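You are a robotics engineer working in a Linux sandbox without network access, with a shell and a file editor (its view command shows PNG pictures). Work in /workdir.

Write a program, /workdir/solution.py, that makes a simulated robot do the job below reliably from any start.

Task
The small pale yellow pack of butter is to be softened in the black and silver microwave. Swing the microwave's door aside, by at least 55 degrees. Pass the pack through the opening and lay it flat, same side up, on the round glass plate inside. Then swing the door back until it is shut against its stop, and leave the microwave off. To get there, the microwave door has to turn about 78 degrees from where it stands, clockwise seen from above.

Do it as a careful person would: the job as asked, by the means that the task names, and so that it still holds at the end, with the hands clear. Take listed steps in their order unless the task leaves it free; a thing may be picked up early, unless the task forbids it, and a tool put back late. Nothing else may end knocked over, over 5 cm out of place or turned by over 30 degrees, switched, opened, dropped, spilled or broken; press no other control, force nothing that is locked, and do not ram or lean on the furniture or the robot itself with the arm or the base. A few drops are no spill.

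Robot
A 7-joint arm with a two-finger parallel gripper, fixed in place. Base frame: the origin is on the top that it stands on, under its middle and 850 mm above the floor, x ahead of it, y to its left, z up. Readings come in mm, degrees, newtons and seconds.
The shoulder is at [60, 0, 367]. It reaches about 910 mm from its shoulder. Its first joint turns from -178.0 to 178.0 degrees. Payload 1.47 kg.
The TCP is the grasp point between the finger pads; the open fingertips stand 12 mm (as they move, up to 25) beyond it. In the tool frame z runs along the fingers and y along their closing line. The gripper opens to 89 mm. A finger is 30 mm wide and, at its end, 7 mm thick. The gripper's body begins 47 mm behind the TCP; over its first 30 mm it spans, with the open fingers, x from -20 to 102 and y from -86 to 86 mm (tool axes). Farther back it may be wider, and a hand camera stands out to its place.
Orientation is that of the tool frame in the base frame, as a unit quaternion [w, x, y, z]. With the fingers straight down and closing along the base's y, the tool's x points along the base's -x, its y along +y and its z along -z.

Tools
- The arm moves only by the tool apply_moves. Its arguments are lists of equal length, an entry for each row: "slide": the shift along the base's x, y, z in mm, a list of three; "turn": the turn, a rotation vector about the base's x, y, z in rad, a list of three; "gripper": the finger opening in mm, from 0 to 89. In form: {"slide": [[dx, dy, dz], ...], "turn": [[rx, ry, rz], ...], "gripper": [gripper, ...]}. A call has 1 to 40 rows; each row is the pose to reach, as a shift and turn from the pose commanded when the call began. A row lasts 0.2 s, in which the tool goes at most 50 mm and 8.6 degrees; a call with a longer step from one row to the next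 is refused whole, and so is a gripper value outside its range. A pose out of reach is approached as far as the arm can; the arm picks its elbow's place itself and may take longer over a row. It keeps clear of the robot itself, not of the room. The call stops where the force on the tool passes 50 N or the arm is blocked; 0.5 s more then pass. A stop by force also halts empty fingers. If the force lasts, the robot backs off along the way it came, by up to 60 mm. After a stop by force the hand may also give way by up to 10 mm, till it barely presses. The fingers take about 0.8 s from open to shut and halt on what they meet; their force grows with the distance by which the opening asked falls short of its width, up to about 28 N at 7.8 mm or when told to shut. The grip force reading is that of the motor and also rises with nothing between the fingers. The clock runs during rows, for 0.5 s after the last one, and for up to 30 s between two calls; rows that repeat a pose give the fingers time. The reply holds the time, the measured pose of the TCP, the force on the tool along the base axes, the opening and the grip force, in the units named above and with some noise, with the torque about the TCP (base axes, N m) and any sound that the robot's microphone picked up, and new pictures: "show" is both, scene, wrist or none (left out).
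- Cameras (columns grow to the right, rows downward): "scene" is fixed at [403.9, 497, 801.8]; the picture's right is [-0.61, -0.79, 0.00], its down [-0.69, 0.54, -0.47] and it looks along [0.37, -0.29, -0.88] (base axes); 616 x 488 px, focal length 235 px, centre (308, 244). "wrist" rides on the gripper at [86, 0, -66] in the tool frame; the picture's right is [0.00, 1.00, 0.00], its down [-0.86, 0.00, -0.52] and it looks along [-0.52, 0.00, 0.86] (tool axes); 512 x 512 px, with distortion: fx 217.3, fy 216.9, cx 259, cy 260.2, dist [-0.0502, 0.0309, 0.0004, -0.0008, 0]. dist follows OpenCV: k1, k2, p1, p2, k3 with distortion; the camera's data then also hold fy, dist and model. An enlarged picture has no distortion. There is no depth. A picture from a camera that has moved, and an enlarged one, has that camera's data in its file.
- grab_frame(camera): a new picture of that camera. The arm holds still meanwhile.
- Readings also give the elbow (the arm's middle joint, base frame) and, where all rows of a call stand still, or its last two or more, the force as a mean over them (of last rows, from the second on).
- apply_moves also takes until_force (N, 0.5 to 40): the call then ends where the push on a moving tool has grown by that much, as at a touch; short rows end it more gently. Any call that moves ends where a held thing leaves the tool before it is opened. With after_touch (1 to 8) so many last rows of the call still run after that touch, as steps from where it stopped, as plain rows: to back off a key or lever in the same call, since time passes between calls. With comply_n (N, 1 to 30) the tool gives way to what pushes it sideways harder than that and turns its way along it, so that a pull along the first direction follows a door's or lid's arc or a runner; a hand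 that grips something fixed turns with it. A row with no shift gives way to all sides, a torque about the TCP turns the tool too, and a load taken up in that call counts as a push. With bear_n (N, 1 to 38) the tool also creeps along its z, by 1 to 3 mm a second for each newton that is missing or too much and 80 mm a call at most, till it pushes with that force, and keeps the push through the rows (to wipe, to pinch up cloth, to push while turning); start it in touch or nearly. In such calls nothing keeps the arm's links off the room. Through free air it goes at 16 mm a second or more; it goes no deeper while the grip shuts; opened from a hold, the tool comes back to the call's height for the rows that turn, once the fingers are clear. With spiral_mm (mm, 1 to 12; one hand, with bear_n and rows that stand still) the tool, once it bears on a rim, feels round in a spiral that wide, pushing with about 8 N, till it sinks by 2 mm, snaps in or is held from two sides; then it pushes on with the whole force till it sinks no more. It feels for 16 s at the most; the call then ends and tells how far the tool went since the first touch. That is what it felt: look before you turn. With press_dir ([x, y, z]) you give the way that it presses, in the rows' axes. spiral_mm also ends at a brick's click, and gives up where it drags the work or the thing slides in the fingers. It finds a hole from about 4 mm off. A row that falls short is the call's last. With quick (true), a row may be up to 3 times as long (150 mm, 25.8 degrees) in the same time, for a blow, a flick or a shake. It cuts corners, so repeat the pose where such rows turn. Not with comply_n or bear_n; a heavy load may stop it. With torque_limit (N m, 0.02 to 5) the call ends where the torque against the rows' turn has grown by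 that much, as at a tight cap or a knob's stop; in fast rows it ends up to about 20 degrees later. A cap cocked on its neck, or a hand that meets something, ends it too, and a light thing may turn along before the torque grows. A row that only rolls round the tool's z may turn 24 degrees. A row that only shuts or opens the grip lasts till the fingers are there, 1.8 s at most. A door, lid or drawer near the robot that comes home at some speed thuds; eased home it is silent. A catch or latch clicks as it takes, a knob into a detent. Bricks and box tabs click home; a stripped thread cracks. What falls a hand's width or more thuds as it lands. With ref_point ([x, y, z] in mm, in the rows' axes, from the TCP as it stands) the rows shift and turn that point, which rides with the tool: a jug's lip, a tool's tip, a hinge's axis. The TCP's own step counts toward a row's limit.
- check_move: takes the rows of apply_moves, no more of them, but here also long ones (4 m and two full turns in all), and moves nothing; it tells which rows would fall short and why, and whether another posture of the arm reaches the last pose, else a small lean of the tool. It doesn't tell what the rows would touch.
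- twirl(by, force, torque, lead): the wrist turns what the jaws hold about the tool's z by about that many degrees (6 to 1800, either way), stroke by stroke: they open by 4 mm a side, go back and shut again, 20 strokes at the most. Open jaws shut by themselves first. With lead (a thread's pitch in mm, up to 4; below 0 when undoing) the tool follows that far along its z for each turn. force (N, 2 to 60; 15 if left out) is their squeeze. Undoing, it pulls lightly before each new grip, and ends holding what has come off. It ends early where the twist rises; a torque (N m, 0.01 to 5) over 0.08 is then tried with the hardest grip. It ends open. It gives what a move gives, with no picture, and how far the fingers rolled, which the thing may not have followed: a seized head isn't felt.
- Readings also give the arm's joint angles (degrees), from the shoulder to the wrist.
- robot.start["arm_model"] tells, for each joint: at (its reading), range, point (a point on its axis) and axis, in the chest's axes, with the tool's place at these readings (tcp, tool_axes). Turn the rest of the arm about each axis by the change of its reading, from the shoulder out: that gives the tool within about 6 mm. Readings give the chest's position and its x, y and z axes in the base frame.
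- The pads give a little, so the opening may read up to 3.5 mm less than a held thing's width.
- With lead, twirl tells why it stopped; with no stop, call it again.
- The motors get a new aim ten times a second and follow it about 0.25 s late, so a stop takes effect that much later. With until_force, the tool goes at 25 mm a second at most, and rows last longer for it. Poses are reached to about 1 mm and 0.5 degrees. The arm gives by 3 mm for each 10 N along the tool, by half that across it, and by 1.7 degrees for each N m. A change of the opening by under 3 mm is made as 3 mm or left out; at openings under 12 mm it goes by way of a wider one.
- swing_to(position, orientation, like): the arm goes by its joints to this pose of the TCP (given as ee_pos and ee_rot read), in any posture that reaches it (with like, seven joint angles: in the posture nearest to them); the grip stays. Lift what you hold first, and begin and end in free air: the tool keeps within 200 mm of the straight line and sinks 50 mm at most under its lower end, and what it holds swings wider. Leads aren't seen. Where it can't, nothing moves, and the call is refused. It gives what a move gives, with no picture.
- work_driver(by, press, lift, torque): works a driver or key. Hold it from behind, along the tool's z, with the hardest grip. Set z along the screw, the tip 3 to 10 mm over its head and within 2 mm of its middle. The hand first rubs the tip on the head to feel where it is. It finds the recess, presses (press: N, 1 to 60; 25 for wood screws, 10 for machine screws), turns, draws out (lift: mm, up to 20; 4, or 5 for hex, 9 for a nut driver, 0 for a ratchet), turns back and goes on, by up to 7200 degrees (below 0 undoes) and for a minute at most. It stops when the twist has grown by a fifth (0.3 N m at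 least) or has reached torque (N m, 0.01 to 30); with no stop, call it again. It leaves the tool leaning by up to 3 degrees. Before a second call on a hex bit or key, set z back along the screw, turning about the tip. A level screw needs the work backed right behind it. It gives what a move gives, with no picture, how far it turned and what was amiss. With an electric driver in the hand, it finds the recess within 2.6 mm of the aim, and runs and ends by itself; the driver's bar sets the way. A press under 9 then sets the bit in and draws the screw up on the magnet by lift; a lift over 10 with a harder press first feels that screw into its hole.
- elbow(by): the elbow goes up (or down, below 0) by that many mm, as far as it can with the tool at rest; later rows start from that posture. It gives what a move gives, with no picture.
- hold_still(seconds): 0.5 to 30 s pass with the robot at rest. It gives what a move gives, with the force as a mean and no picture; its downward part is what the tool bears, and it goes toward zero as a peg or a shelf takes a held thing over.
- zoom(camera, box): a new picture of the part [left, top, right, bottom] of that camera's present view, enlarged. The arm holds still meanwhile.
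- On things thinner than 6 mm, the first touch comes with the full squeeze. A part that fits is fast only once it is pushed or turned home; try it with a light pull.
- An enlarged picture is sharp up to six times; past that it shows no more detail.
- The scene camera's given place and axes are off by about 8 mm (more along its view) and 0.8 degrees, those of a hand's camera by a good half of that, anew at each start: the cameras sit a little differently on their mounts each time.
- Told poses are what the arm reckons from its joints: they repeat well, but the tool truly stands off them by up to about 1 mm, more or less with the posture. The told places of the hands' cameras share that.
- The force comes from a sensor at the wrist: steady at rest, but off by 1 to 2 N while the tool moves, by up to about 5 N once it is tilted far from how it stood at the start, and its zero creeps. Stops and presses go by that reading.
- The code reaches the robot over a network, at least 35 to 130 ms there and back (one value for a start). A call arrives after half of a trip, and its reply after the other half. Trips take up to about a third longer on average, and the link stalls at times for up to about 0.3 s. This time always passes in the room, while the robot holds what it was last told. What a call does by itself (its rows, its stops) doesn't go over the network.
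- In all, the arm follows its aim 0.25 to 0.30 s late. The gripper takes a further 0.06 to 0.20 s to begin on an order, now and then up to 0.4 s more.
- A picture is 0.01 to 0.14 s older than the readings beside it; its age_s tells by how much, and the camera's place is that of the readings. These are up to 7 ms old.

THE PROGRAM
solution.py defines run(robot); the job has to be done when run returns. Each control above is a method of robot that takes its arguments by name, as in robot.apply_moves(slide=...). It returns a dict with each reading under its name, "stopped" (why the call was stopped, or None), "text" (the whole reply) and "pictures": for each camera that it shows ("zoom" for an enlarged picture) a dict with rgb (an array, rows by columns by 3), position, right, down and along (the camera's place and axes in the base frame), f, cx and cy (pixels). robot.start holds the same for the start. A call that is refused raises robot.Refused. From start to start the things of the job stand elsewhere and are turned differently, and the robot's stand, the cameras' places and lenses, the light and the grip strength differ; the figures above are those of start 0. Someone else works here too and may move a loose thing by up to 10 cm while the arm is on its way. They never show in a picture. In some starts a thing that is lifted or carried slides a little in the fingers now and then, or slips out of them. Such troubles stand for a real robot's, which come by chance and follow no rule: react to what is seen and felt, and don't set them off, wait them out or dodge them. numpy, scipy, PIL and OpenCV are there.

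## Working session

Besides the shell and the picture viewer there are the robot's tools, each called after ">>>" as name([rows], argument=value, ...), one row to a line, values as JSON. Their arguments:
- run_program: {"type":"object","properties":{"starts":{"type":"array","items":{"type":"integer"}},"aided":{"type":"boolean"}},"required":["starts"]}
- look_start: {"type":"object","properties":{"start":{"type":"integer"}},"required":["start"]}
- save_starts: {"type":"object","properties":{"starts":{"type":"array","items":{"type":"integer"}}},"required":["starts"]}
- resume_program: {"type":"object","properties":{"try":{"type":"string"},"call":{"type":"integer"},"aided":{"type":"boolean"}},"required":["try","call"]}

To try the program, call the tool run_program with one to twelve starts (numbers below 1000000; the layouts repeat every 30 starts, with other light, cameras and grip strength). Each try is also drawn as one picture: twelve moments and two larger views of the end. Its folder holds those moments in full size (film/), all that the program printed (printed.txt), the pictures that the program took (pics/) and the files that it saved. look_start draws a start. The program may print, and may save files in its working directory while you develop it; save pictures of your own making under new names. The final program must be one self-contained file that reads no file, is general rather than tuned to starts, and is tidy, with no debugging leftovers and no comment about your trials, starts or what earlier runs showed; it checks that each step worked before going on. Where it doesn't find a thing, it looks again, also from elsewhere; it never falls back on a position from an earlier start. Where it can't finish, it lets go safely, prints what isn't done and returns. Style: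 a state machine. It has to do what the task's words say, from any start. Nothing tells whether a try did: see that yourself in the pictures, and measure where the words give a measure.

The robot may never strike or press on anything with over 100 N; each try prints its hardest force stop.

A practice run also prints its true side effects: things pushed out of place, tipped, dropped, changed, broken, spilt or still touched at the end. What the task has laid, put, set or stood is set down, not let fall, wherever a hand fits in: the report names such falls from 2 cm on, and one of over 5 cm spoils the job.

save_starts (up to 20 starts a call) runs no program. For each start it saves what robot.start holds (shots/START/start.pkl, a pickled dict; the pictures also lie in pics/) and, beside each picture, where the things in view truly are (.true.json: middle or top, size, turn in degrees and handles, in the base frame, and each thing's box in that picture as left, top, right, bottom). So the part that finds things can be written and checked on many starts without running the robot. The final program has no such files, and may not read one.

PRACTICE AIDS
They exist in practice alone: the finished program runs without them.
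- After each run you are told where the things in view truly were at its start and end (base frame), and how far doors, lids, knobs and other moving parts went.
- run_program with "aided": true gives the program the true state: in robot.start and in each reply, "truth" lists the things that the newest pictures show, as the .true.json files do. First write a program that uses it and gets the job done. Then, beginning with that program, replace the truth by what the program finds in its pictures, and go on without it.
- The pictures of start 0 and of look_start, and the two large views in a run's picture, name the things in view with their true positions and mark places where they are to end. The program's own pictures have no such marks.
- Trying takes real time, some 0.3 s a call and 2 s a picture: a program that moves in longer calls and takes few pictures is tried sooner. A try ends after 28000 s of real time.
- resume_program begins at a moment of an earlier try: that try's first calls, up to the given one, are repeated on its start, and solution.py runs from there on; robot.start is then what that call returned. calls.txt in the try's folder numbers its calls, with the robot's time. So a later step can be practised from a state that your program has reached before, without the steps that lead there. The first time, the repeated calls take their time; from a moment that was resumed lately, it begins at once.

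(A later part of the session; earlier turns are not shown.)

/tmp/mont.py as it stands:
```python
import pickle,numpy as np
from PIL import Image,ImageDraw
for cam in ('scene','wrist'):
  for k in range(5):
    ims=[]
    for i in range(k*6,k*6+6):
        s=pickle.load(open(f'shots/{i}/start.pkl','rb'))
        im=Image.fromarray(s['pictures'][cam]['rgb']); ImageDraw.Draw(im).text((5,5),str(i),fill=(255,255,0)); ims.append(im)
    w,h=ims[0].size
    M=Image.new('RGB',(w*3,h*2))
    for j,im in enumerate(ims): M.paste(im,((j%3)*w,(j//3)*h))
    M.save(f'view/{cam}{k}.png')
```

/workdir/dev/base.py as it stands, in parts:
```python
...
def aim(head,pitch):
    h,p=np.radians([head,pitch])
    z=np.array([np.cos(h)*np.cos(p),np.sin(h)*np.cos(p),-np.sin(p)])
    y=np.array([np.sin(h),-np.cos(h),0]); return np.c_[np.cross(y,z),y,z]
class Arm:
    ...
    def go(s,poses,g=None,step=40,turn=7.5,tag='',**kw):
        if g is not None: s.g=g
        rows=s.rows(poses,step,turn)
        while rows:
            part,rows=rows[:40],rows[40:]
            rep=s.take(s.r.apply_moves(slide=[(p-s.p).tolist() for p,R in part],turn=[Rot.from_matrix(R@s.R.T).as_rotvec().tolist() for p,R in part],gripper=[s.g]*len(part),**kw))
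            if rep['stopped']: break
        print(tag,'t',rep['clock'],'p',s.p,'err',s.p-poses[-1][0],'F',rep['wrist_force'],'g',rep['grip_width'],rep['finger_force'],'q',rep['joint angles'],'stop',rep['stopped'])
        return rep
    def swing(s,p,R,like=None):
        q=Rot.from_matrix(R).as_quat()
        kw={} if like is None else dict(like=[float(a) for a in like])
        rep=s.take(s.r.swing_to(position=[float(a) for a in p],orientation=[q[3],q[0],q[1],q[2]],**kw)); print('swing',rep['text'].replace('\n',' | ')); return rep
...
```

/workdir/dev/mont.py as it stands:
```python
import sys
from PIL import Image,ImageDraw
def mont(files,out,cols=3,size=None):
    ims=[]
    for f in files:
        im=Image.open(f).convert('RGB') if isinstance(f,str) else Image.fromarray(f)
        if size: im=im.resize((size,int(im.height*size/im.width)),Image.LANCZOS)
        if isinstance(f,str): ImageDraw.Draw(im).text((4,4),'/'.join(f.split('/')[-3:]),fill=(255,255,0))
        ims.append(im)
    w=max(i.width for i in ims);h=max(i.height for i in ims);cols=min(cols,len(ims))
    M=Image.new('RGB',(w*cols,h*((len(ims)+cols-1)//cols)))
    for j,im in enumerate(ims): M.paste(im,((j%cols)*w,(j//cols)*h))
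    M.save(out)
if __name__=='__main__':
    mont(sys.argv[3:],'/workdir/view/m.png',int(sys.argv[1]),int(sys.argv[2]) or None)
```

View /workdir/view/m.png

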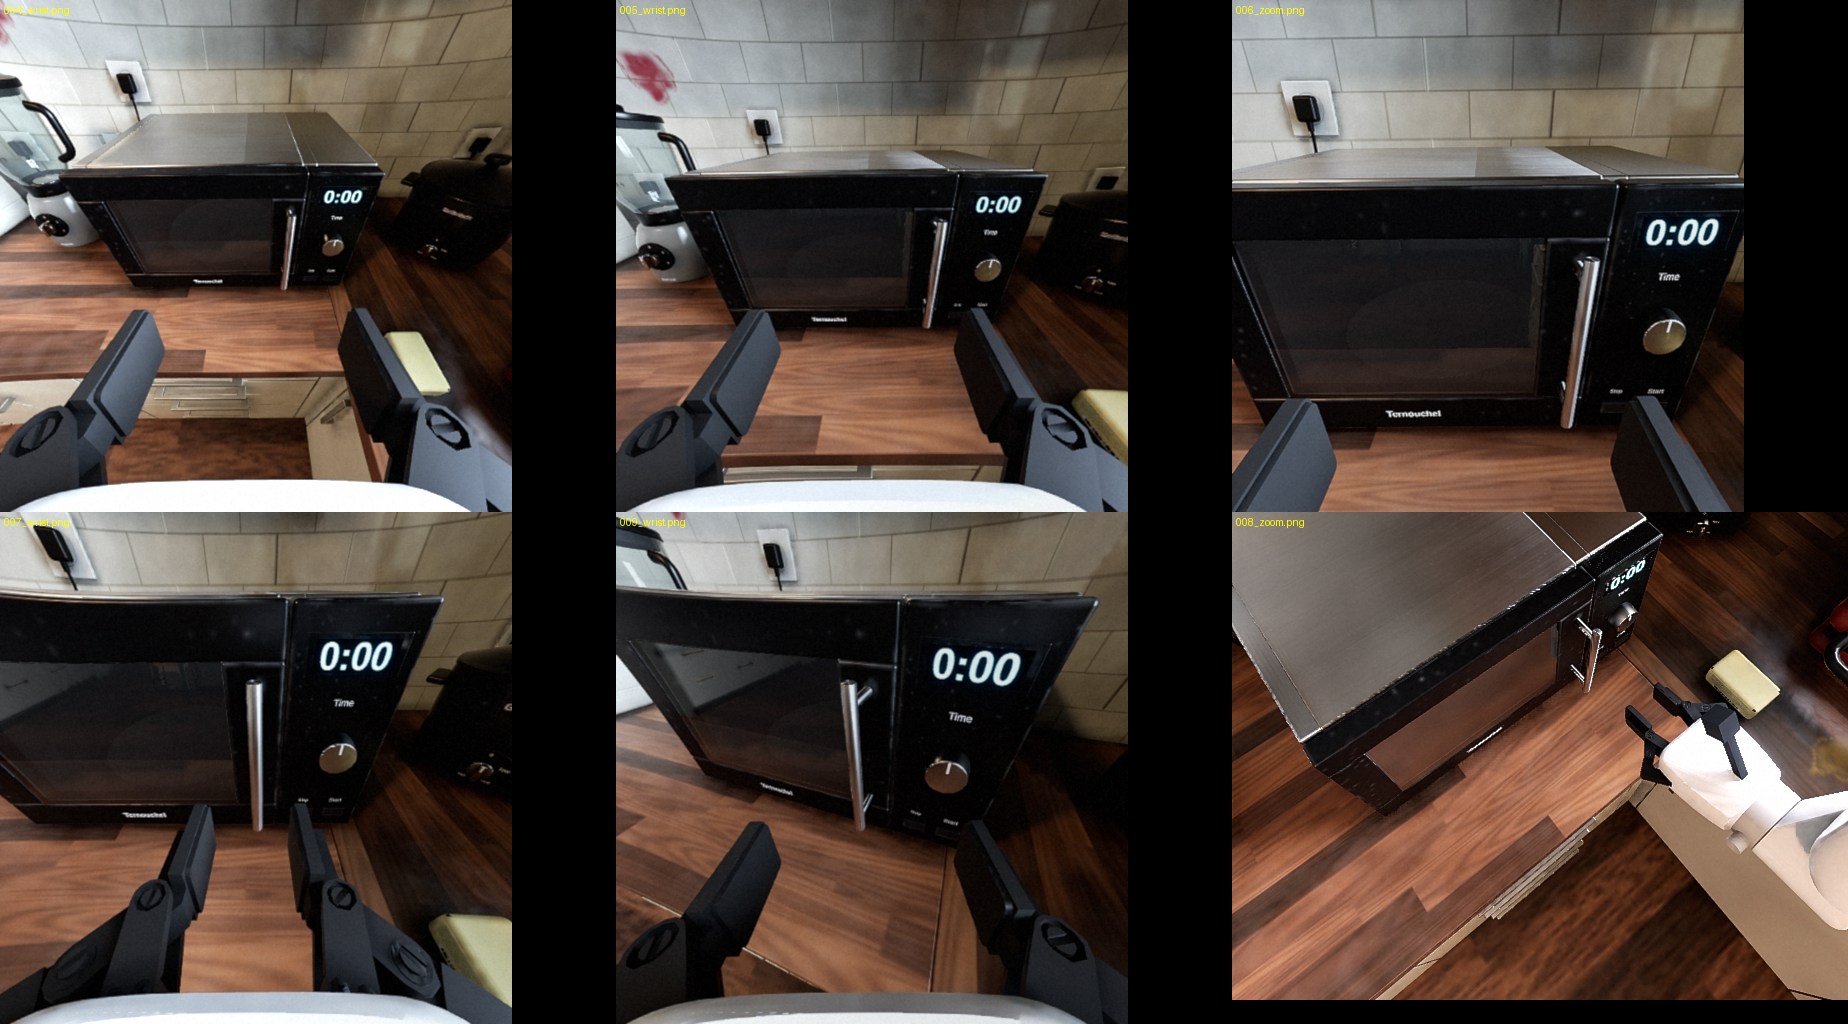

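```bash
cd /workdir; cat > dev/cam.py <<'E'
import json,numpy as np,cv2
from PIL import Image
def load(stem):
    d=json.load(open(stem+'.json')); d['rgb']=np.array(Image.open(stem+'.png').convert('RGB'))
    for k in('position','right','down','along'): d[k]=np.array(d[k],float)
    return d
def project(c,P):
    P=np.asarray(P,float)-c['position']; z=P@c['along']; z=np.where(z<1,np.nan,z)
    x=P@c['right']/z;y=P@c['down']/z
    if c.get('dist') is not None:
        k1,k2,p1,p2,k3=c['dist'];r=x*x+y*y;g=1+k1*r+k2*r*r+k3*r**3
        x,y=x*g+2*p1*x*y+p2*(r+2*x*x),y*g+p1*(r+2*y*y)+2*p2*x*y
    return np.stack([c['f']*x+c['cx'],c.get('fy',c['f'])*y+c['cy']],-1)
def ray(c,uv):
    uv=np.asarray(uv,float).reshape(-1,1,2)
    K=np.array([[c['f'],0,c['cx']],[0,c.get('fy',c['f']),c['cy']],[0,0,1]])
    n=cv2.undistortPoints(uv,K,np.array(c['dist'],float) if c.get('dist') is not None else None)[:,0]
    d=n[:,:1]*c['right']+n[:,1:]*c['down']+c['along']; return d/np.linalg.norm(d,axis=1)[:,None]
def warp(c,o,u,v,nu,nv,s):
    a,b=np.meshgrid(np.arange(nu)*s,np.arange(nv)*s)
    uv=np.nan_to_num(project(c,np.array(o)+a[...,None]*np.array(u)+b[...,None]*np.array(v)),nan=-9).astype('f4')
    return cv2.remap(c['rgb'],uv[...,0],uv[...,1],cv2.INTER_CUBIC)
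def tri(obs):
    A=np.zeros((3,3));b=np.zeros(3)
    for c,uv in obs:
        d=ray(c,uv)[0];M=np.eye(3)-np.outer(d,d);A+=M;b+=M@c['position']
    return np.linalg.solve(A,b)
E
cat > /tmp/a.py <<'E'
import sys;sys.path.insert(0,'/workdir/dev')
from cam import *;from mont import mont
ims=[]
for n in('004_wrist','005_wrist','007_wrist','010_wrist'):
    c=load('runs/003_start0/pics/'+n)
    im=warp(c,(654,640,330),(0,-1,0),(0,0,-1),840,540,2/3)
    im=(255*(im/255.)**.7).astype('u1')
    for y in range(100,640,50):
        x=int((640-y)*1.5);cv2.line(im,(x,0),(x,12),(0,255,0));cv2.putText(im,str(y),(x-12,24),0,.4,(0,255,0))
    for z in range(0,330,50):
        y=int((330-z)*1.5);cv2.line(im,(0,y),(12,y),(0,255,0));cv2.putText(im,str(z),(14,y+4),0,.4,(0,255,0))
    ims.append(im)
mont(ims,'view/m.png',2)
E
python3 /tmp/a.py
```

```text
(no output)
```

View /workdir/view/m.png

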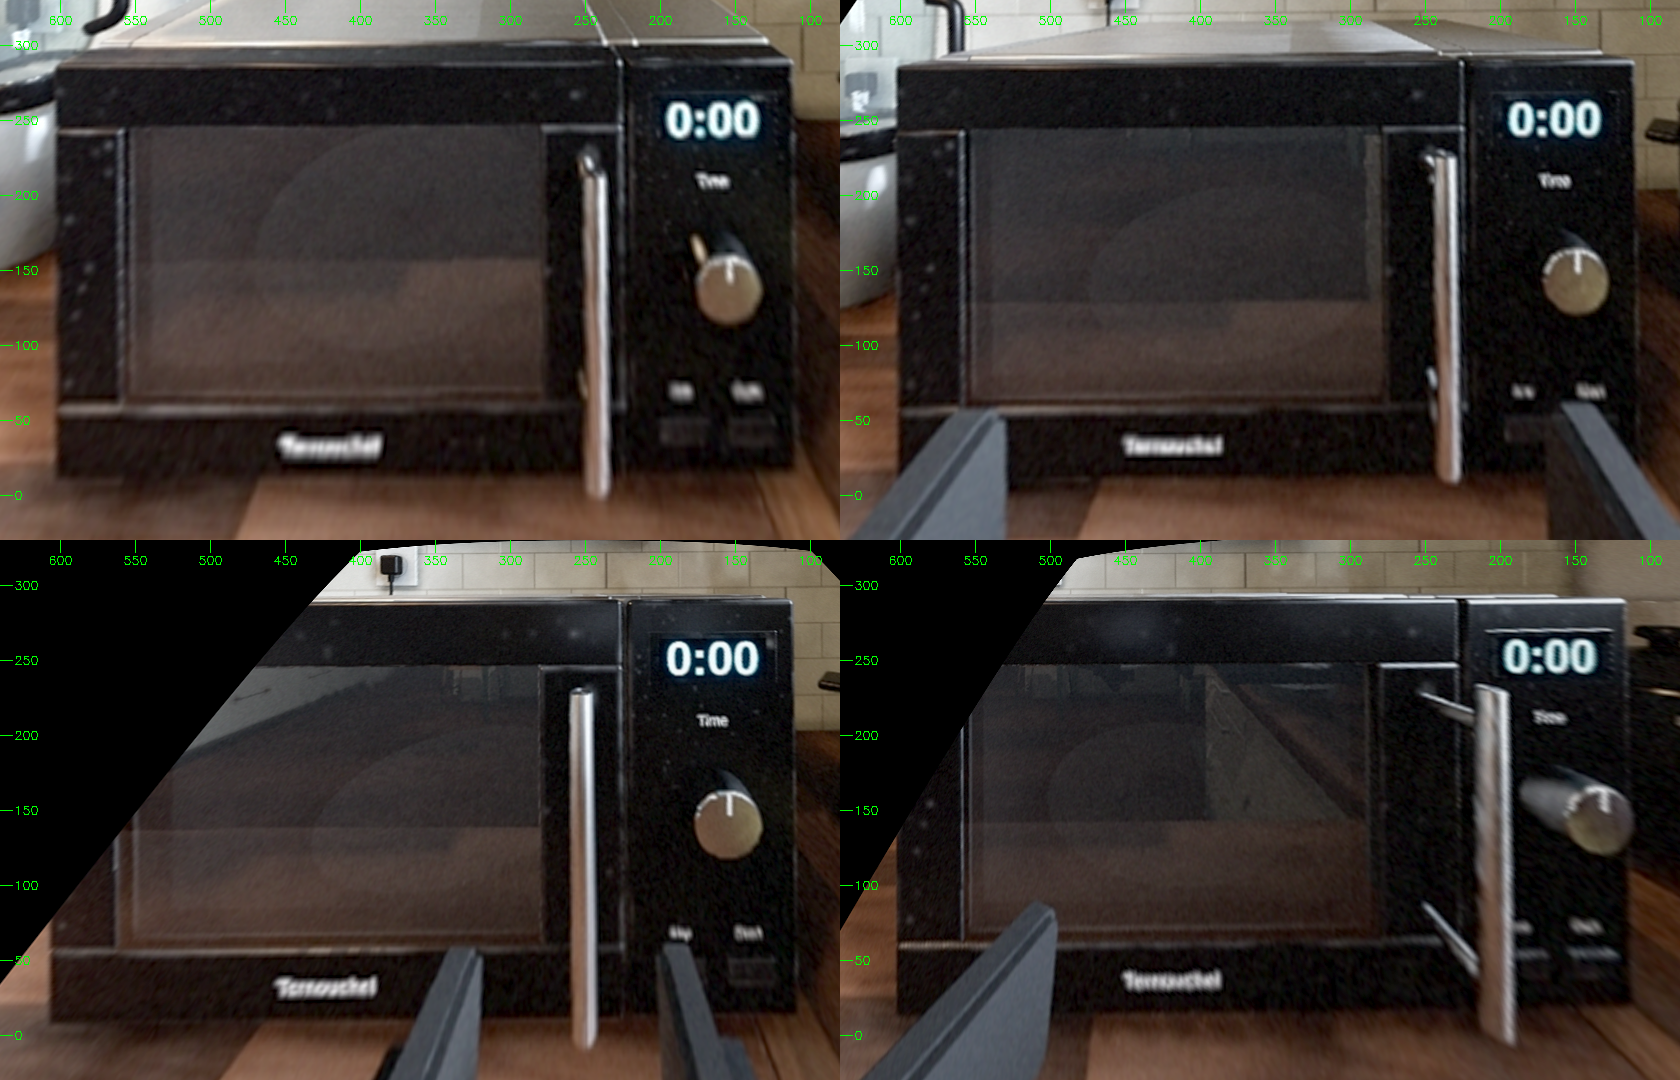

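```bash
cd /workdir; cat > /tmp/a.py <<'E'
import sys;sys.path.insert(0,'/workdir/dev')
from cam import *;from mont import mont
import json,pickle
# butter in the oven frame (hinge at 654,593)
for i in range(30):
    th={}
    for c in ('scene','wrist'):
        for t in json.load(open(f'shots/{i}/pics/000_{c}.true.json'))['things']: th.setdefault(t['name'],t)
    d=th['microwave door'];b=th['butter pack']
    v=np.array(d['handles'][0][:2])-d['pivot'][:2]; yaw=round(np.degrees(np.arctan2(v[1],v[0])-np.arctan2(-347,-38)))
    yaw=(yaw+180)%360-180
    c,s=np.cos(np.radians(yaw)),np.sin(np.radians(yaw));R=np.array([[c,s],[-s,c]])
    f=lambda p:np.round(R@(np.array(p[:2])-d['pivot'][:2])+[654,593])
    S=pickle.load(open(f'shots/{i}/start.pkl','rb'))
    sp=th.get('sandwich press plate')
    print(i,yaw,'shoulder',f([60,0]),'butter',f(b['centre']),(b['yaw']-yaw+90)%180-90,'ee',f(S['ee_pos']),S['ee_pos'][2],np.round(S['ee_rot'],2),'j7',S['joint angles'][6],sp and f(sp['handles'][0]))
mont([f'shots/{i}/pics/000_wrist.png' for i in (6,23,9)],'view/m.png',3)
E
python3 /tmp/a.py
```

```text
0 0 shoulder [60.  0.] butter [478.  23.] 0.0 ee [292. 319.] 287.6 [0. 0. 1. 0.] j7 -127.3 None
1 0 shoulder [60.  0.] butter [436.  70.] 61.0 ee [514.  30.] 305.8 [0. 0. 1. 0.] j7 -147.6 [320. -72.]
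2 0 shoulder [60.  0.] butter [453.  12.] 15.0 ee [457.  72.] 292.9 [ 0. -0.  1.  0.] j7 -141.6 [320. -72.]
3 -45 shoulder [42. 42.] butter [ 535. -114.] -87.0 ee [151. 355.] 382.2 [-0.  0.  1.  0.] j7 -136.3 None
4 -90 shoulder [ 0. 60.] butter [286.  57.] -57.0 ee [166. 394.] 351.1 [0. 0. 1. 0.] j7 151.8 None
5 0 shoulder [60.  0.] butter [495.  50.] 37.0 ee [463. 266.] 315.3 [0. 0. 1. 0.] j7 -146.0 None
6 0 shoulder [60.  0.] butter [384. -46.] 45.0 ee [ 448. -116.] 285.4 [0. 0. 1. 0.] j7 122.8 [320. -72.]
7 -90 shoulder [ 0. 60.] butter [342.  11.] -39.0 ee [117. 432.] 325.2 [ 0. -0.  1. -0.] j7 154.5 None
8 -45 shoulder [-8. 43.] butter [449. -12.] 82.0 ee [346. 241.] 376.3 [ 0. -0.  1. -0.] j7 129.2 None
9 0 shoulder [10.  0.] butter [375.  -9.] 80.0 ee [ 402. -102.] 383.1 [ 0. -0.  1.  0.] j7 130.3 [320. -72.]
10 0 shoulder [10.  0.] butter [521.  -5.] 42.0 ee [146. 320.] 371.2 [ 0. -0.  1.  0.] j7 -115.8 None
11 0 shoulder [60.  0.] butter [395.  57.] -30.0 ee [260. 446.] 288.6 [ 0. -0.  1.  0.] j7 -113.7 None
12 0 shoulder [60.  0.] butter [378.  59.] -22.0 ee [462. 159.] 329.3 [0. 0. 1. 0.] j7 -136.2 None
13 0 shoulder [60.  0.] butter [417.  81.] 75.0 ee [377. 378.] 366.9 [ 0. -0.  1.  0.] j7 -129.7 None
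14 0 shoulder [60.  0.] butter [407.  17.] -4.0 ee [190. 317.] 318.9 [ 0. -0.  1.  0.] j7 -114.9 None
15 -45 shoulder [42. 42.] butter [538. -58.] -13.0 ee [433. 164.] 355.2 [0. 0. 1. 0.] j7 146.4 None
16 0 shoulder [60.  0.] butter [463.  80.] -8.0 ee [283. 426.] 318.5 [0. 0. 1. 0.] j7 -117.4 None
17 0 shoulder [60.  0.] butter [400.  75.] -69.0 ee [372. 123.] 337.7 [0. 0. 1. 0.] j7 -138.1 [320. -72.]
18 0 shoulder [60.  0.] butter [467.  66.] 16.0 ee [411. 165.] 306.3 [-0. -0.  1.  0.] j7 -141.9 None
19 0 shoulder [60.  0.] butter [410.  36.] 81.0 ee [452. -99.] 327.8 [ 0. -0.  1.  0.] j7 125.9 [320. -72.]
20 0 shoulder [60.  0.] butter [487.  17.] 37.0 ee [433. 312.] 330.2 [0. 0. 1. 0.] j7 -139.8 None
21 -45 shoulder [-8. 43.] butter [367. -66.] -2.0 ee [387.  80.] 344.5 [0. 0. 1. 0.] j7 138.9 [320. -72.]
22 0 shoulder [60.  0.] butter [406.  44.] 6.0 ee [465. 203.] 293.8 [ 0. -0.  1.  0.] j7 -153.6 None
23 0 shoulder [60.  0.] butter [358. -16.] -41.0 ee [526. -22.] 301.8 [ 0. -0.  1. -0.] j7 -155.4 [320. -72.]
24 -45 shoulder [42. 42.] butter [460. -48.] 65.0 ee [361. -68.] 302.7 [0. 0. 1. 0.] j7 114.3 [320. -73.]
25 0 shoulder [60.  0.] butter [526.  76.] 52.0 ee [108. 356.] 296.0 [ 0. -0.  1.  0.] j7 -99.8 None
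26 -45 shoulder [-8. 43.] butter [465. -12.] 44.0 ee [364. 132.] 294.8 [ 0. -0.  1.  0.] j7 141.3 [320. -72.]
27 0 shoulder [60.  0.] butter [448. -13.] -30.0 ee [116. 350.] 309.0 [-0. -0.  1. -0.] j7 -101.5 None
28 -45 shoulder [42. 42.] butter [483. -22.] 77.0 ee [166. 507.] 294.3 [0. 0. 1. 0.] j7 -148.7 None
29 0 shoulder [60.  0.] butter [504.  82.] 32.0 ee [461. -45.] 378.9 [ 0. -0.  1.  0.] j7 136.2 [320. -72.]
```

View /workdir/view/m.png

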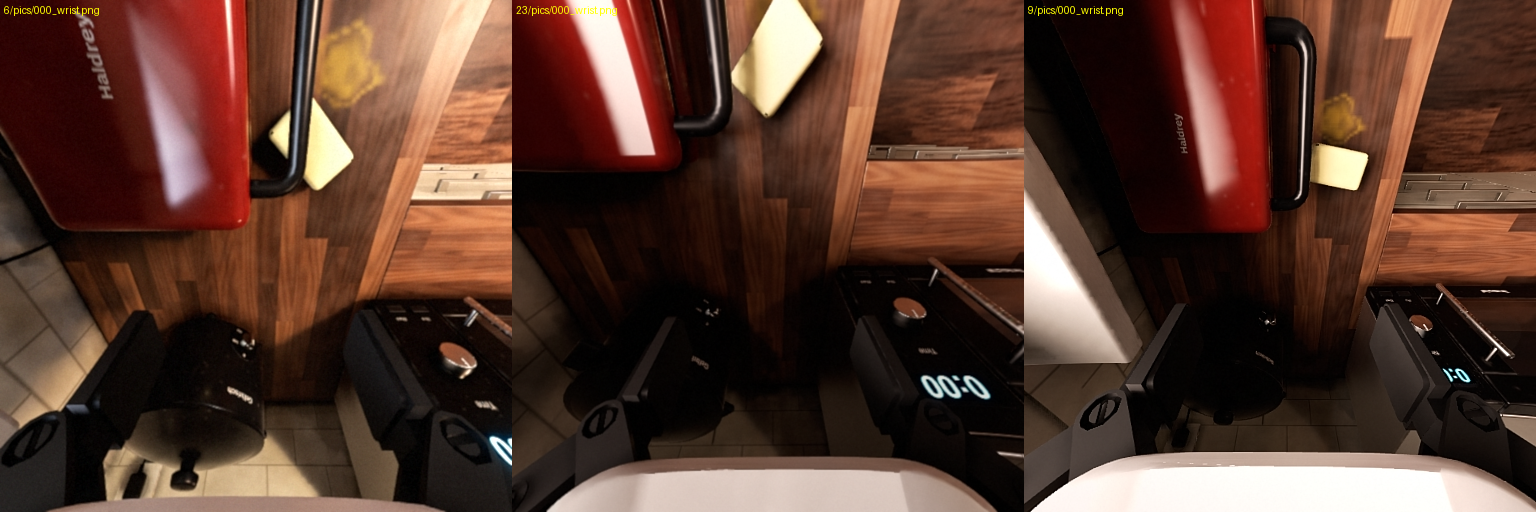

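```bash
cd /workdir; cat dev/base.py > solution.py; cat >> solution.py <<'E'
def run(robot):
    a=Arm(robot)
    c=robot.start['pictures']['scene']
    a.go([((350,250,420),a.R)])
    z=-c['right']; y=-c['along']
    R=np.c_[np.cross(y,z),y,z]
    p=c['position']+370*c['along']+60*z
    print(p)
    a.swing(p,R,like=[40,0,0,100,0,0,0])
    box=[170,130,450,355]
    robot.zoom(camera='scene',box=box); print('POSE',a.p.tolist(),a.R.tolist())
    a.go([(a.p,a.R)],g=0); robot.zoom(camera='scene',box=box); print('POSE',a.p.tolist(),a.R.tolist())
    x=-c['along']; R=np.c_[x,np.cross(z,x),z]
    a.go([(p,R)]); robot.zoom(camera='scene',box=box); print('POSE',a.p.tolist(),a.R.tolist())
    a.go([(a.p,a.R)],g=89); robot.zoom(camera='scene',box=box); print('POSE',a.p.tolist(),a.R.tolist())
E
```

```text
(no output)
```

>>> run_program(starts=[0])

```text
start 0: the program ran to its end; ended at 14 s after 9 calls; force stops 0; side effects: none; picture: runs/004_start0/film.png
truly, at the start (base frame, mm): microwave door middle [668.0, 406.0, 151.0], turned to 0.0 degrees (shut 0.0, open 100.0); butter pack middle [478.0, 23.0, 20.0], turned 0.0 degrees; microwave time dial middle [643.0, 162.0, 157.0], turned to -0.0 degrees (shut 0.0, open 330.0)
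truly, at the end (base frame, mm): microwave door middle [668.0, 406.0, 151.0], turned to 0.0 degrees (shut 0.0, open 100.0); butter pack middle [478.0, 23.0, 20.0], turned 0.0 degrees; aperitif glass middle [838.0, 473.0, 721.0], turned -76.0 degrees; aperitif glass middle [838.0, 571.0, 721.0], turned -104.0 degrees; aperitif glass middle [838.0, 667.0, 721.0], turned -71.0 degrees
truly, parts that move: microwave door turns from 0 (shut) to 100 (open) degrees: 0 at the start, 0 to 0 on the way, 0 at the end; microwave time dial turns from 0 (shut) to 330 (open) degrees: -0 at the start, -0 to -0 on the way, -0 at the end
 t 1.6 p [350.3 249.1 420.2] err [ 0.3 -0.9  0.2] F [-0.2, -0.1, -0.3] g 88.9 0.0 q [42.4, -19.0, -1.5, 120.8, -0.4, 77.9, -139.0] stop None
[579.1 436.6 476. ]
swing clock: 6.9 | ee_pos: [578.8, 436.6, 475.9] | ee_rot: [0.387, 0.06, 0.704, 0.592] | wrist_force: [-0.8, 0.1, 0.2] | torque: [-0.02, 0.02, -0.11] | grip_width: 88.9 | finger_force: 0.0 | joint angles: [62.5, 9.3, -26.6, 112.0, 151.9, 35.0, 89.7] | elbow: [124.0, 72.1, 649.1] | chest position: [0.2, -0.1, 367.2] | chest axes: [[1.0, 0.0, 0.0], [0.0, 1.0, 0.0], [0.0, 0.0, 1.0]]
POSE [578.8, 436.6, 475.9] [[-0.6930928941846957, -0.37393403765474775, 0.6162755678378786], [0.5429871859394526, 0.29148160636510717, 0.7875299289908738], [-0.47411723859846777, 0.8804611340848806, 0.0010175606759324496]]
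 t 8.7 p [578.9 436.3 476.1] err [ 0.1 -0.3  0.2] F [-0.9, 0.1, 0.3] g 0.0 21.4 q [62.5, 9.3, -26.6, 112.1, 151.9, 35.0, 89.7] stop None
POSE [578.9, 436.3, 476.1] [[-0.6934563486749399, -0.37426471616994816, 0.615665667966509], [0.5431176634014033, 0.2899521703240145, 0.7880044052070984], [-0.473435841676377, 0.8808255565971171, 0.0022006048165463254]]
 t 12.1 p [579.8 436.8 475.7] err [ 0.7  0.2 -0.3] F [-1.3, -0.4, -0.1] g 0.0 21.3 q [34.4, 8.7, 2.9, 111.2, 151.8, 33.0, 175.4] stop None
POSE [579.8, 436.8, 475.7] [[-0.37456140087884726, 0.6951867275483721, 0.6135300895736583], [0.29131276427127345, -0.5399593655590634, 0.7896712967543416], [0.880250322547118, 0.4745095335034264, -0.0002688309053605481]]
 t 13.8 p [579.5 437.2 475.9] err [-0.3  0.4  0.2] F [-1.3, 0.2, -0.3] g 88.9 0.0 q [34.5, 8.7, 2.8, 111.2, 151.7, 32.9, 175.5] stop None
POSE [579.5, 437.2, 475.9] [[-0.3757529412000216, 0.6961350519777156, 0.6117235622301274], [0.29222025819702496, -0.537415347288811, 0.7910702024458454], [0.879441327138313, 0.47600497256481455, -0.0014893672391255892]]
```

```bash
cd /workdir; cat > /tmp/a.py <<'E'
import sys,glob;sys.path.insert(0,'/workdir/dev')
from cam import *;from mont import mont
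d='runs/004_start0/'
P=[l[5:] for l in open(d+'printed.txt') if l.startswith('POSE')]
ims=[]
for k,(f,l) in enumerate(zip(sorted(glob.glob(d+'pics/*zoom.png')),P)):
    p,R=eval(l.replace('] [[','],[[')); p=np.array(p);R=np.array(R)
    c=load(f[:-4]); up=R[:,0] if k<2 else R[:,1]
    im=warp(c,p+50*R[:,2]+120*up,-R[:,2],-up,760,480,.5)
    for z in range(-300,51,50):
        x=int((50-z)*2);cv2.line(im,(x,0),(x,480),(0,160,0));cv2.putText(im,str(z),(x+2,12),0,.4,(0,255,0))
    for z in range(-100,101,50):
        y=int((120-z)*2);cv2.line(im,(0,y),(760,y),(0,160,0));cv2.putText(im,str(z),(2,y-2),0,.4,(0,255,0))
    ims.append(im)
mont(ims,'view/m.png',2)
E
python3 /tmp/a.py
```

```text
(no output)
```

View /workdir/view/m.png

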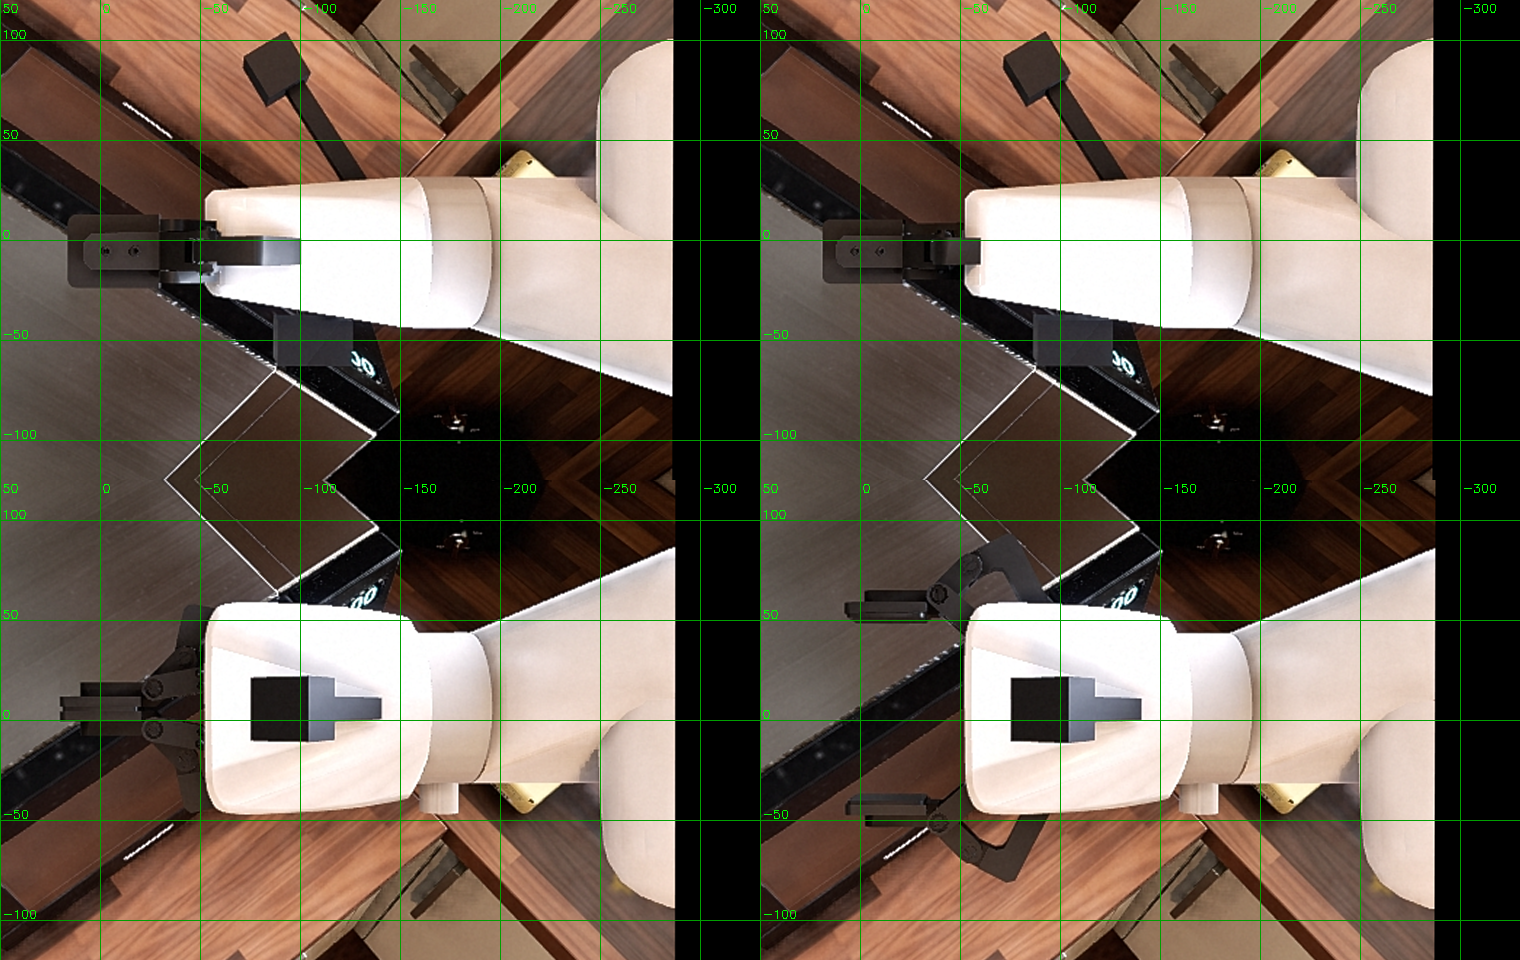

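```bash
cd /workdir; cat >> dev/base.py <<'E'
def rz(d): return Rot.from_euler('z',d,degrees=True).as_matrix()
def truth(rep,name):
    for t in rep.get('truth',[]):
        if t['name']==name: return t
def oven_truth(robot):
    d=truth(robot.start,'microwave door'); v=np.array(d['handles'][0][:2])-d['pivot'][:2]
    yaw=round(np.degrees(np.arctan2(v[1],v[0])-np.arctan2(-347,-38)))
    return np.array([*d['pivot'][:2],0.]),(yaw+180)%360-180
def extra(rep):
    return [l for l in rep['text'].split('\n') if l.split(':')[0] not in('clock','ee_pos','ee_rot','wrist_force','grip_width','finger_force','joint angles','elbow','chest position','chest axes')]
E
sed -i "s/'stop',rep\['stopped'\])/'stop',rep['stopped'],extra(rep))/" dev/base.py
cat dev/base.py > solution.py; cat >> solution.py <<'E'
def run(robot):
    a=Arm(robot)
    H,yaw=oven_truth(robot)
    W=lambda x,y,z:H+rz(yaw)@np.array([x,y,z],float)
    def hp(th,back=0,up=0): return H+rz(yaw-th)@np.array([-38-back,-347,222+up]),aim(yaw-th,72)
    p,R=hp(0,150,160)
    a.go([((a.p[0],a.p[1],400),a.R)])
    a.swing(p,R,like=[yaw+30,0,0,110,0,50,30])
    a.go([hp(0,60,30)],g=45,show='wrist')
    a.go([hp(0)],step=10,until_force=8,show='both')
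    a.go([hp(0)],g=0,comply_n=3,show='both')
    for th in (1,2,3,5,10,20,30,40,50,60,70,78):
        r=a.go([hp(th)],step=8 if th<6 else 15,tag='th%d'%th,show='wrist' if th in(5,40,78) else 'none')
        if r['stopped']: break
    a.go([(a.p,a.R)],g=45)
    a.go([hp(78,10,120)],show='both')
    a.go([(W(-200,-300,380),aim(yaw+20,70))],g=89,show='both')
    a.swing(W(-170,-290,260),aim(yaw+25,25),like=[yaw+30,40,0,130,0,-50,0])
    robot.grab_frame(camera='wrist')
    a.go([(W(-100,-270,160),aim(yaw+25,15))],show='both')
    a.go([(W(-100,-200,160),aim(yaw+10,15))],show='both')
E
```

```text
(no output)
```

>>> run_program(starts=[0], aided=true)

```text
start 0: the program ran to its end; ended at 40 s after 24 calls; force stops 0; side effects: none; picture: runs/005_start0/film.png
truly, at the start (base frame, mm): microwave door middle [668.0, 406.0, 151.0], turned to 0.0 degrees (shut 0.0, open 100.0); butter pack middle [478.0, 23.0, 20.0], turned 0.0 degrees; microwave time dial middle [643.0, 162.0, 157.0], turned to -0.0 degrees (shut 0.0, open 330.0)
truly, at the end (base frame, mm): microwave door middle [474.0, 539.0, 151.0], turned to 77.6 degrees (shut 0.0, open 100.0); butter pack middle [478.0, 23.0, 20.0], turned 0.0 degrees; microwave plate top [848.0, 398.0, 52.0], turned -90.0 degrees; microwave time dial middle [643.0, 162.0, 157.0], turned to -0.0 degrees (shut 0.0, open 330.0); microwave stop button middle [652.0, 184.0, 49.0], slid to -0.0 (shut 0.0, open 2.0); microwave start button middle [652.0, 140.0, 49.0], slid to -0.0 (shut 0.0, open 2.0); microwave turntable middle [848.0, 398.0, 49.0], turned to 0.0 degrees (shut 0.0, open 90.0); odds unit top drawer middle [702.0, 451.0, -123.0], slid to 0.0 (shut 0.0, open 410.0); odds unit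 upper drawer middle [700.0, 451.0, -258.0], slid to 0.0 (shut 0.0, open 410.0)
truly, parts that move: microwave door turns from 0 (shut) to 100 (open) degrees: 0 at the start, 0 to 77.6 on the way, 77.6 at the end; microwave time dial turns from 0 (shut) to 330 (open) degrees: -0 at the start, -0 to -0 on the way, -0 at the end; microwave stop button slides from 0 (shut) to 2 (open) mm: -0 at the start, -0 to -0 on the way, -0 at the end; microwave start button slides from 0 (shut) to 2 (open) mm: -0 at the start, -0 to -0 on the way, -0 at the end; microwave turntable turns from 0 (shut) to 90 (open) degrees: 0 at the start, 0 to 0 on the way, 0 at the end; odds unit top drawer slides from 0 (shut) to 410 (open) mm: 0 at the start, 0 to 0 on the way, 0 at the end; odds unit upper drawer slides from 0 (shut) to 410 (open) mm: 0 at the start, 0 to 0 on the way, 0 at the end
1.4] err [ 1.6 -1.8 -0.6] F [9.0, 5.9, -4.3] g 11.9 27.7 q [56.9, 17.5, 2.3, 112.7, -20.8, 57.8, 121.8] stop None ['torque: [0.06, -0.25, -0.06]', "joints allow a turn about the tool's z of: [60.0, -320.0]"]
th60 t 24.5 p [335.5 451.2 221.8] err [ 1.  -1.2 -0.2] F [8.7, 3.3, -4.2] g 11.9 28.1 q [61.6, 25.3, 3.4, 100.4, -17.8, 66.1, 133.8] stop None ['torque: [0.06, -0.15, -0.1]', "joints allow a turn about the tool's z of: [50.0, -330.0]"]
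th70 t 26.1 p [315.2 509.2 221.8] err [ 0.3 -0.8 -0.2] F [7.9, 1.2, -2.8] g 11.9 27.6 q [65.6, 36.0, 3.3, 82.9, -14.2, 75.5, 143.8] stop None ['torque: [0.02, -0.11, -0.13]', "joints allow a turn about the tool's z of: [40.0, -340.0]"]
th78 t 27.6 p [306.7 557.4 221.7] err [ 0.  -0.6 -0.3] F [7.7, 0.4, -2.3] g 11.9 28.0 q [68.4, 47.6, 2.5, 63.2, -11.3, 84.8, 151.0] stop None ['torque: [-0.04, -0.03, -0.06]', "joints allow a turn about the tool's z of: [30.0, -340.0]"]
 t 29.4 p [306.9 557.3 221.7] err [ 0.2 -0.1  0. ] F [0.0, -0.6, -0.5] g 44.6 0.0 q [68.4, 47.5, 2.5, 63.3, -11.4, 84.8, 151.0] stop None ['mean force: [-0.2, -0.45, -0.36]', 'torque: [0.04, -0.01, 0.0]', "joints allow a turn about the tool's z of: [30.0, -340.0]"]
 t 31.0 p [297.3 569.5 344.7] err [-7.3  1.7  2.7] F [0.1, -0.1, -0.2] g 44.6 0.0 q [71.2, 59.9, 1.3, 21.0, -10.8, 113.9, 146.3] stop None ['torque: [-0.01, -0.01, 0.0]', "joints allow a turn about the tool's z of: [0.0, 0.0]"]
 t 34.3 p [454.6 294.2 380.6] err [0.6 1.2 0.6] F [-0.4, 0.5, -0.4] g 88.9 0.1 q [46.5, -10.9, -7.1, 126.1, -11.1, 46.0, 25.5] stop None ['torque: [-0.06, -0.1, -0.02]', "joints allow a turn about the tool's z of: [150.0, -210.0]"]
swing clock: 37.2 | ee_pos: [484.3, 303.4, 259.8] | ee_rot: [-0.114, 0.824, 0.183, 0.524] | wrist_force: [-0.9, 0.5, -0.2] | torque: [-0.02, -0.09, -0.14] | grip_width: 88.9 | finger_force: 0.2 | joint angles: [49.1, 20.2, -2.8, 151.6, 23.1, -56.9, -2.8] | elbow: [160.1, 112.1, 624.0] | chest position: [0.2, -0.1, 367.2] | chest axes: [[1.0, 0.0, 0.0], [0.0, 1.0, 0.0], [0.0, 0.0, 1.0]]
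 t 38.7 p [553.9 322.8 160.4] err [-0.1 -0.2  0.4] F [-0.7, -0.1, -0.2] g 88.9 0.1 q [43.7, 54.5, -5.0, 127.6, 14.2, -76.0, 4.5] stop None ['torque: [0.02, -0.06, -0.05]', "joints allow a turn about the tool's z of: [270.0, -290.0]"]
 t 40.0 p [553.4 393.  160. ] err [-0.6  0.   0. ] F [-1.0, 0.7, 0.2] g 88.9 0.1 q [55.8, 60.2, 1.0, 106.8, 49.8, -67.1, -10.6] stop None ['torque: [-0.03, -0.02, -0.12]', "joints allow a turn about the tool's z of: [240.0, -340.0]"]
```

```bash
cd /workdir/runs/005_start0; sed 's/"joints allow.*//' printed.txt | cut -c1-230 | head -16; ls pics | grep png | tr '\n' ' '; cd pics; python3 /workdir/dev/mont.py 3 0 $(ls *_wrist.png | sed -n '3p;4p') $(ls *_wrist.png | tail -4)
```

```text
 t 1.2 p [291.6 318.6 399.7] err [-0.4 -0.4 -0.3] F [-0.6, -0.5, -0.3] g 88.9 0.0 q [47.1, -16.8, 6.0, 122.1, 1.8, 74.4, -127.6] stop None ['torque: [0.07, -0.09, -0.01]', 
swing clock: 5.3 | ee_pos: [466.2, 245.8, 382.0] | ee_rot: [0.003, 0.988, 0.0, 0.156] | wrist_force: [-0.5, 0.3, 0.0] | torque: [-0.05, -0.07, -0.01] | grip_width: 88.9 | finger_force: 0.0 | joint angles: [28.2, -11.5, 6.6, 124.9,
 t 6.8 p [556.6 246.4 252.3] err [0.6 0.4 0.3] F [-0.4, 0.3, -0.3] g 45.4 0.0 q [24.6, 11.6, 3.8, 120.8, -16.5, 32.7, 40.9] stop None ['torque: [-0.04, -0.09, -0.01]', 
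 t 10.1 p [615.1 245.5 221.6] err [-0.9 -0.5 -0.4] F [-0.6, 0.2, -0.1] g 45.4 0.2 q [26.1, 23.1, -0.8, 110.3, -14.6, 30.8, 37.0] stop None ['torque: [-0.03, -0.1, -0.01]', 
 t 11.5 p [615.8 246.3 221.9] err [-0.2  0.3 -0.1] F [-0.8, 0.2, 0.1] g 11.9 28.0 q [25.9, 23.2, -0.6, 110.0, -14.3, 31.1, 36.6] stop None ['torque: [-0.16, -0.04, -0.03]', 
th1 t 12.3 p [614.7 246.2 222. ] err [ 4.8 -0.5  0. ] F [11.0, 3.3, 0.1] g 11.9 28.0 q [26.7, 22.9, -1.3, 110.8, -15.1, 30.2, 38.5] stop None ['torque: [0.0, -0.31, 0.07]', 
th2 t 13.4 p [600.  248.7 221.8] err [-3.9  1.2 -0.2] F [1.1, 2.0, -0.4] g 11.9 27.4 q [27.6, 21.6, -1.2, 111.9, -15.0, 32.3, 40.1] stop None ['torque: [-0.07, -0.15, 0.05]', 
th3 t 14.2 p [597.8 248.9 221.8] err [-0.1  0.4 -0.2] F [1.0, 1.7, 0.0] g 11.9 28.1 q [28.0, 21.1, -1.5, 112.9, -15.3, 31.4, 41.4] stop None ['torque: [0.04, -0.06, 0.18]', 
th5 t 15.2 p [584.9 251.1 221.8] err [-1.   0.5 -0.2] F [0.7, 4.4, -0.4] g 11.9 28.4 q [30.1, 19.5, -2.6, 115.2, -17.2, 31.0, 46.5] stop None ['torque: [-0.03, -0.08, 0.04]', 
th10 t 16.3 p [556.8 258.1 221.8] err [ 0.5  0.2 -0.2] F [1.2, 5.3, -0.1] g 11.9 27.6 q [33.9, 16.5, -4.0, 119.0, -20.0, 32.0, 56.3] stop None ['torque: [0.02, -0.2, -0.11]', 
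th20 t 17.9 p [500.6 280.1 221.7] err [ 1.   0.2 -0.3] F [3.9, 7.0, -1.8] g 11.9 28.0 q [40.9, 12.2, -4.4, 123.7, -24.3, 36.6, 75.6] stop None ['torque: [0.11, -0.14, -0.16]', 
th30 t 19.6 p [448.7 311.3 221.6] err [ 1.1 -0.2 -0.4] F [5.6, 7.4, -3.2] g 11.9 27.6 q [46.7, 10.6, -2.4, 124.4, -25.2, 42.7, 92.8] stop None ['torque: [0.14, -0.21, -0.1]', 
th40 t 21.2 p [403.1 350.6 221.5] err [ 1.3 -1.  -0.5] F [8.2, 7.7, -5.0] g 11.9 28.2 q [52.1, 12.3, 0.2, 121.0, -24.0, 49.7, 108.4] stop None ['torque: [0.12, -0.18, -0.07]', 
th50 t 22.9 p [365.4 397.3 221.4] err [ 1.6 -1.8 -0.6] F [9.0, 5.9, -4.3] g 11.9 27.7 q [56.9, 17.5, 2.3, 112.7, -20.8, 57.8, 121.8] stop None ['torque: [0.06, -0.25, -0.06]', 
th60 t 24.5 p [335.5 451.2 221.8] err [ 1.  -1.2 -0.2] F [8.7, 3.3, -4.2] g 11.9 28.1 q [61.6, 25.3, 3.4, 100.4, -17.8, 66.1, 133.8] stop None ['torque: [0.06, -0.15, -0.1]', 
th70 t 26.1 p [315.2 509.2 221.8] err [ 0.3 -0.8 -0.2] F [7.9, 1.2, -2.8] g 11.9 27.6 q [65.6, 36.0, 3.3, 82.9, -14.2, 75.5, 143.8] stop None ['torque: [0.02, -0.11, -0.13]', 
000_scene.png 000_wrist.png 004_wrist.png 005_scene.png 005_wrist.png 006_scene.png 006_wrist.png 010_wrist.png 015_wrist.png 020_wrist.png 022_scene.png 022_wrist.png 023_scene.png 023_wrist.png 025_wrist.png 026_scene.png 026_wrist.png 027_scene.png 027_wrist.png 
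```

View /workdir/view/m.png

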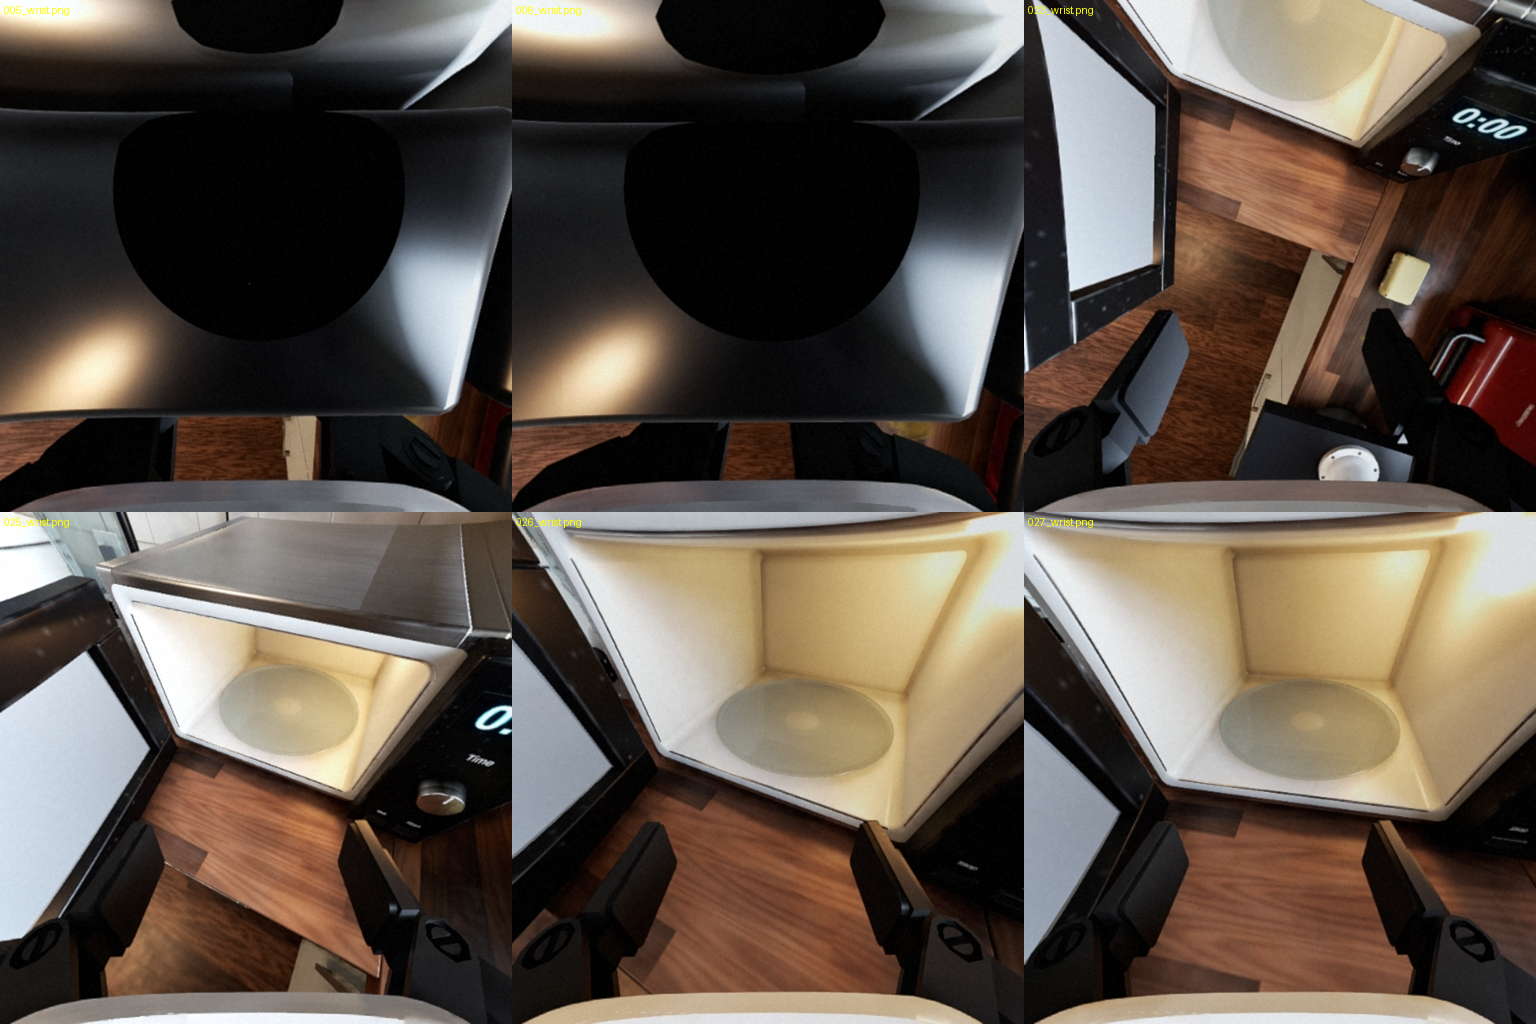

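```bash
cd /workdir; cat > /tmp/a.py <<'E'
import sys;sys.path.insert(0,'/workdir/dev')
from cam import *;from mont import mont
ims=[]
for n in('025_wrist','027_wrist'):
    c=load('runs/005_start0/pics/'+n)
    im=warp(c,(682,640,330),(0,-1,0),(0,0,-1),600,420,.8)
    for y in range(200,640,50):
        x=int((640-y)/.8);cv2.line(im,(x,0),(x,420),(0,160,0));cv2.putText(im,str(y),(x-12,24),0,.4,(0,255,0))
    for z in range(0,330,50):
        y=int((330-z)/.8);cv2.line(im,(0,y),(600,y),(0,160,0));cv2.putText(im,str(z),(14,y+4),0,.4,(0,255,0))
    ims.append(im)
for n in('025_wrist','027_wrist'):
    c=load('runs/005_start0/pics/'+n)
    im=warp(c,(1020,640,52),(0,-1,0),(-1,0,0),600,420,.8)
    cv2.circle(im,(int(242/.8),int(172/.8)),int(109/.8),(255,0,0));cv2.circle(im,(int(242/.8),int(172/.8)),int(140/.8),(0,0,255))
    ims.append(im)
mont(ims,'view/m.png',2)
E
python3 /tmp/a.py
```

```text
(no output)
```

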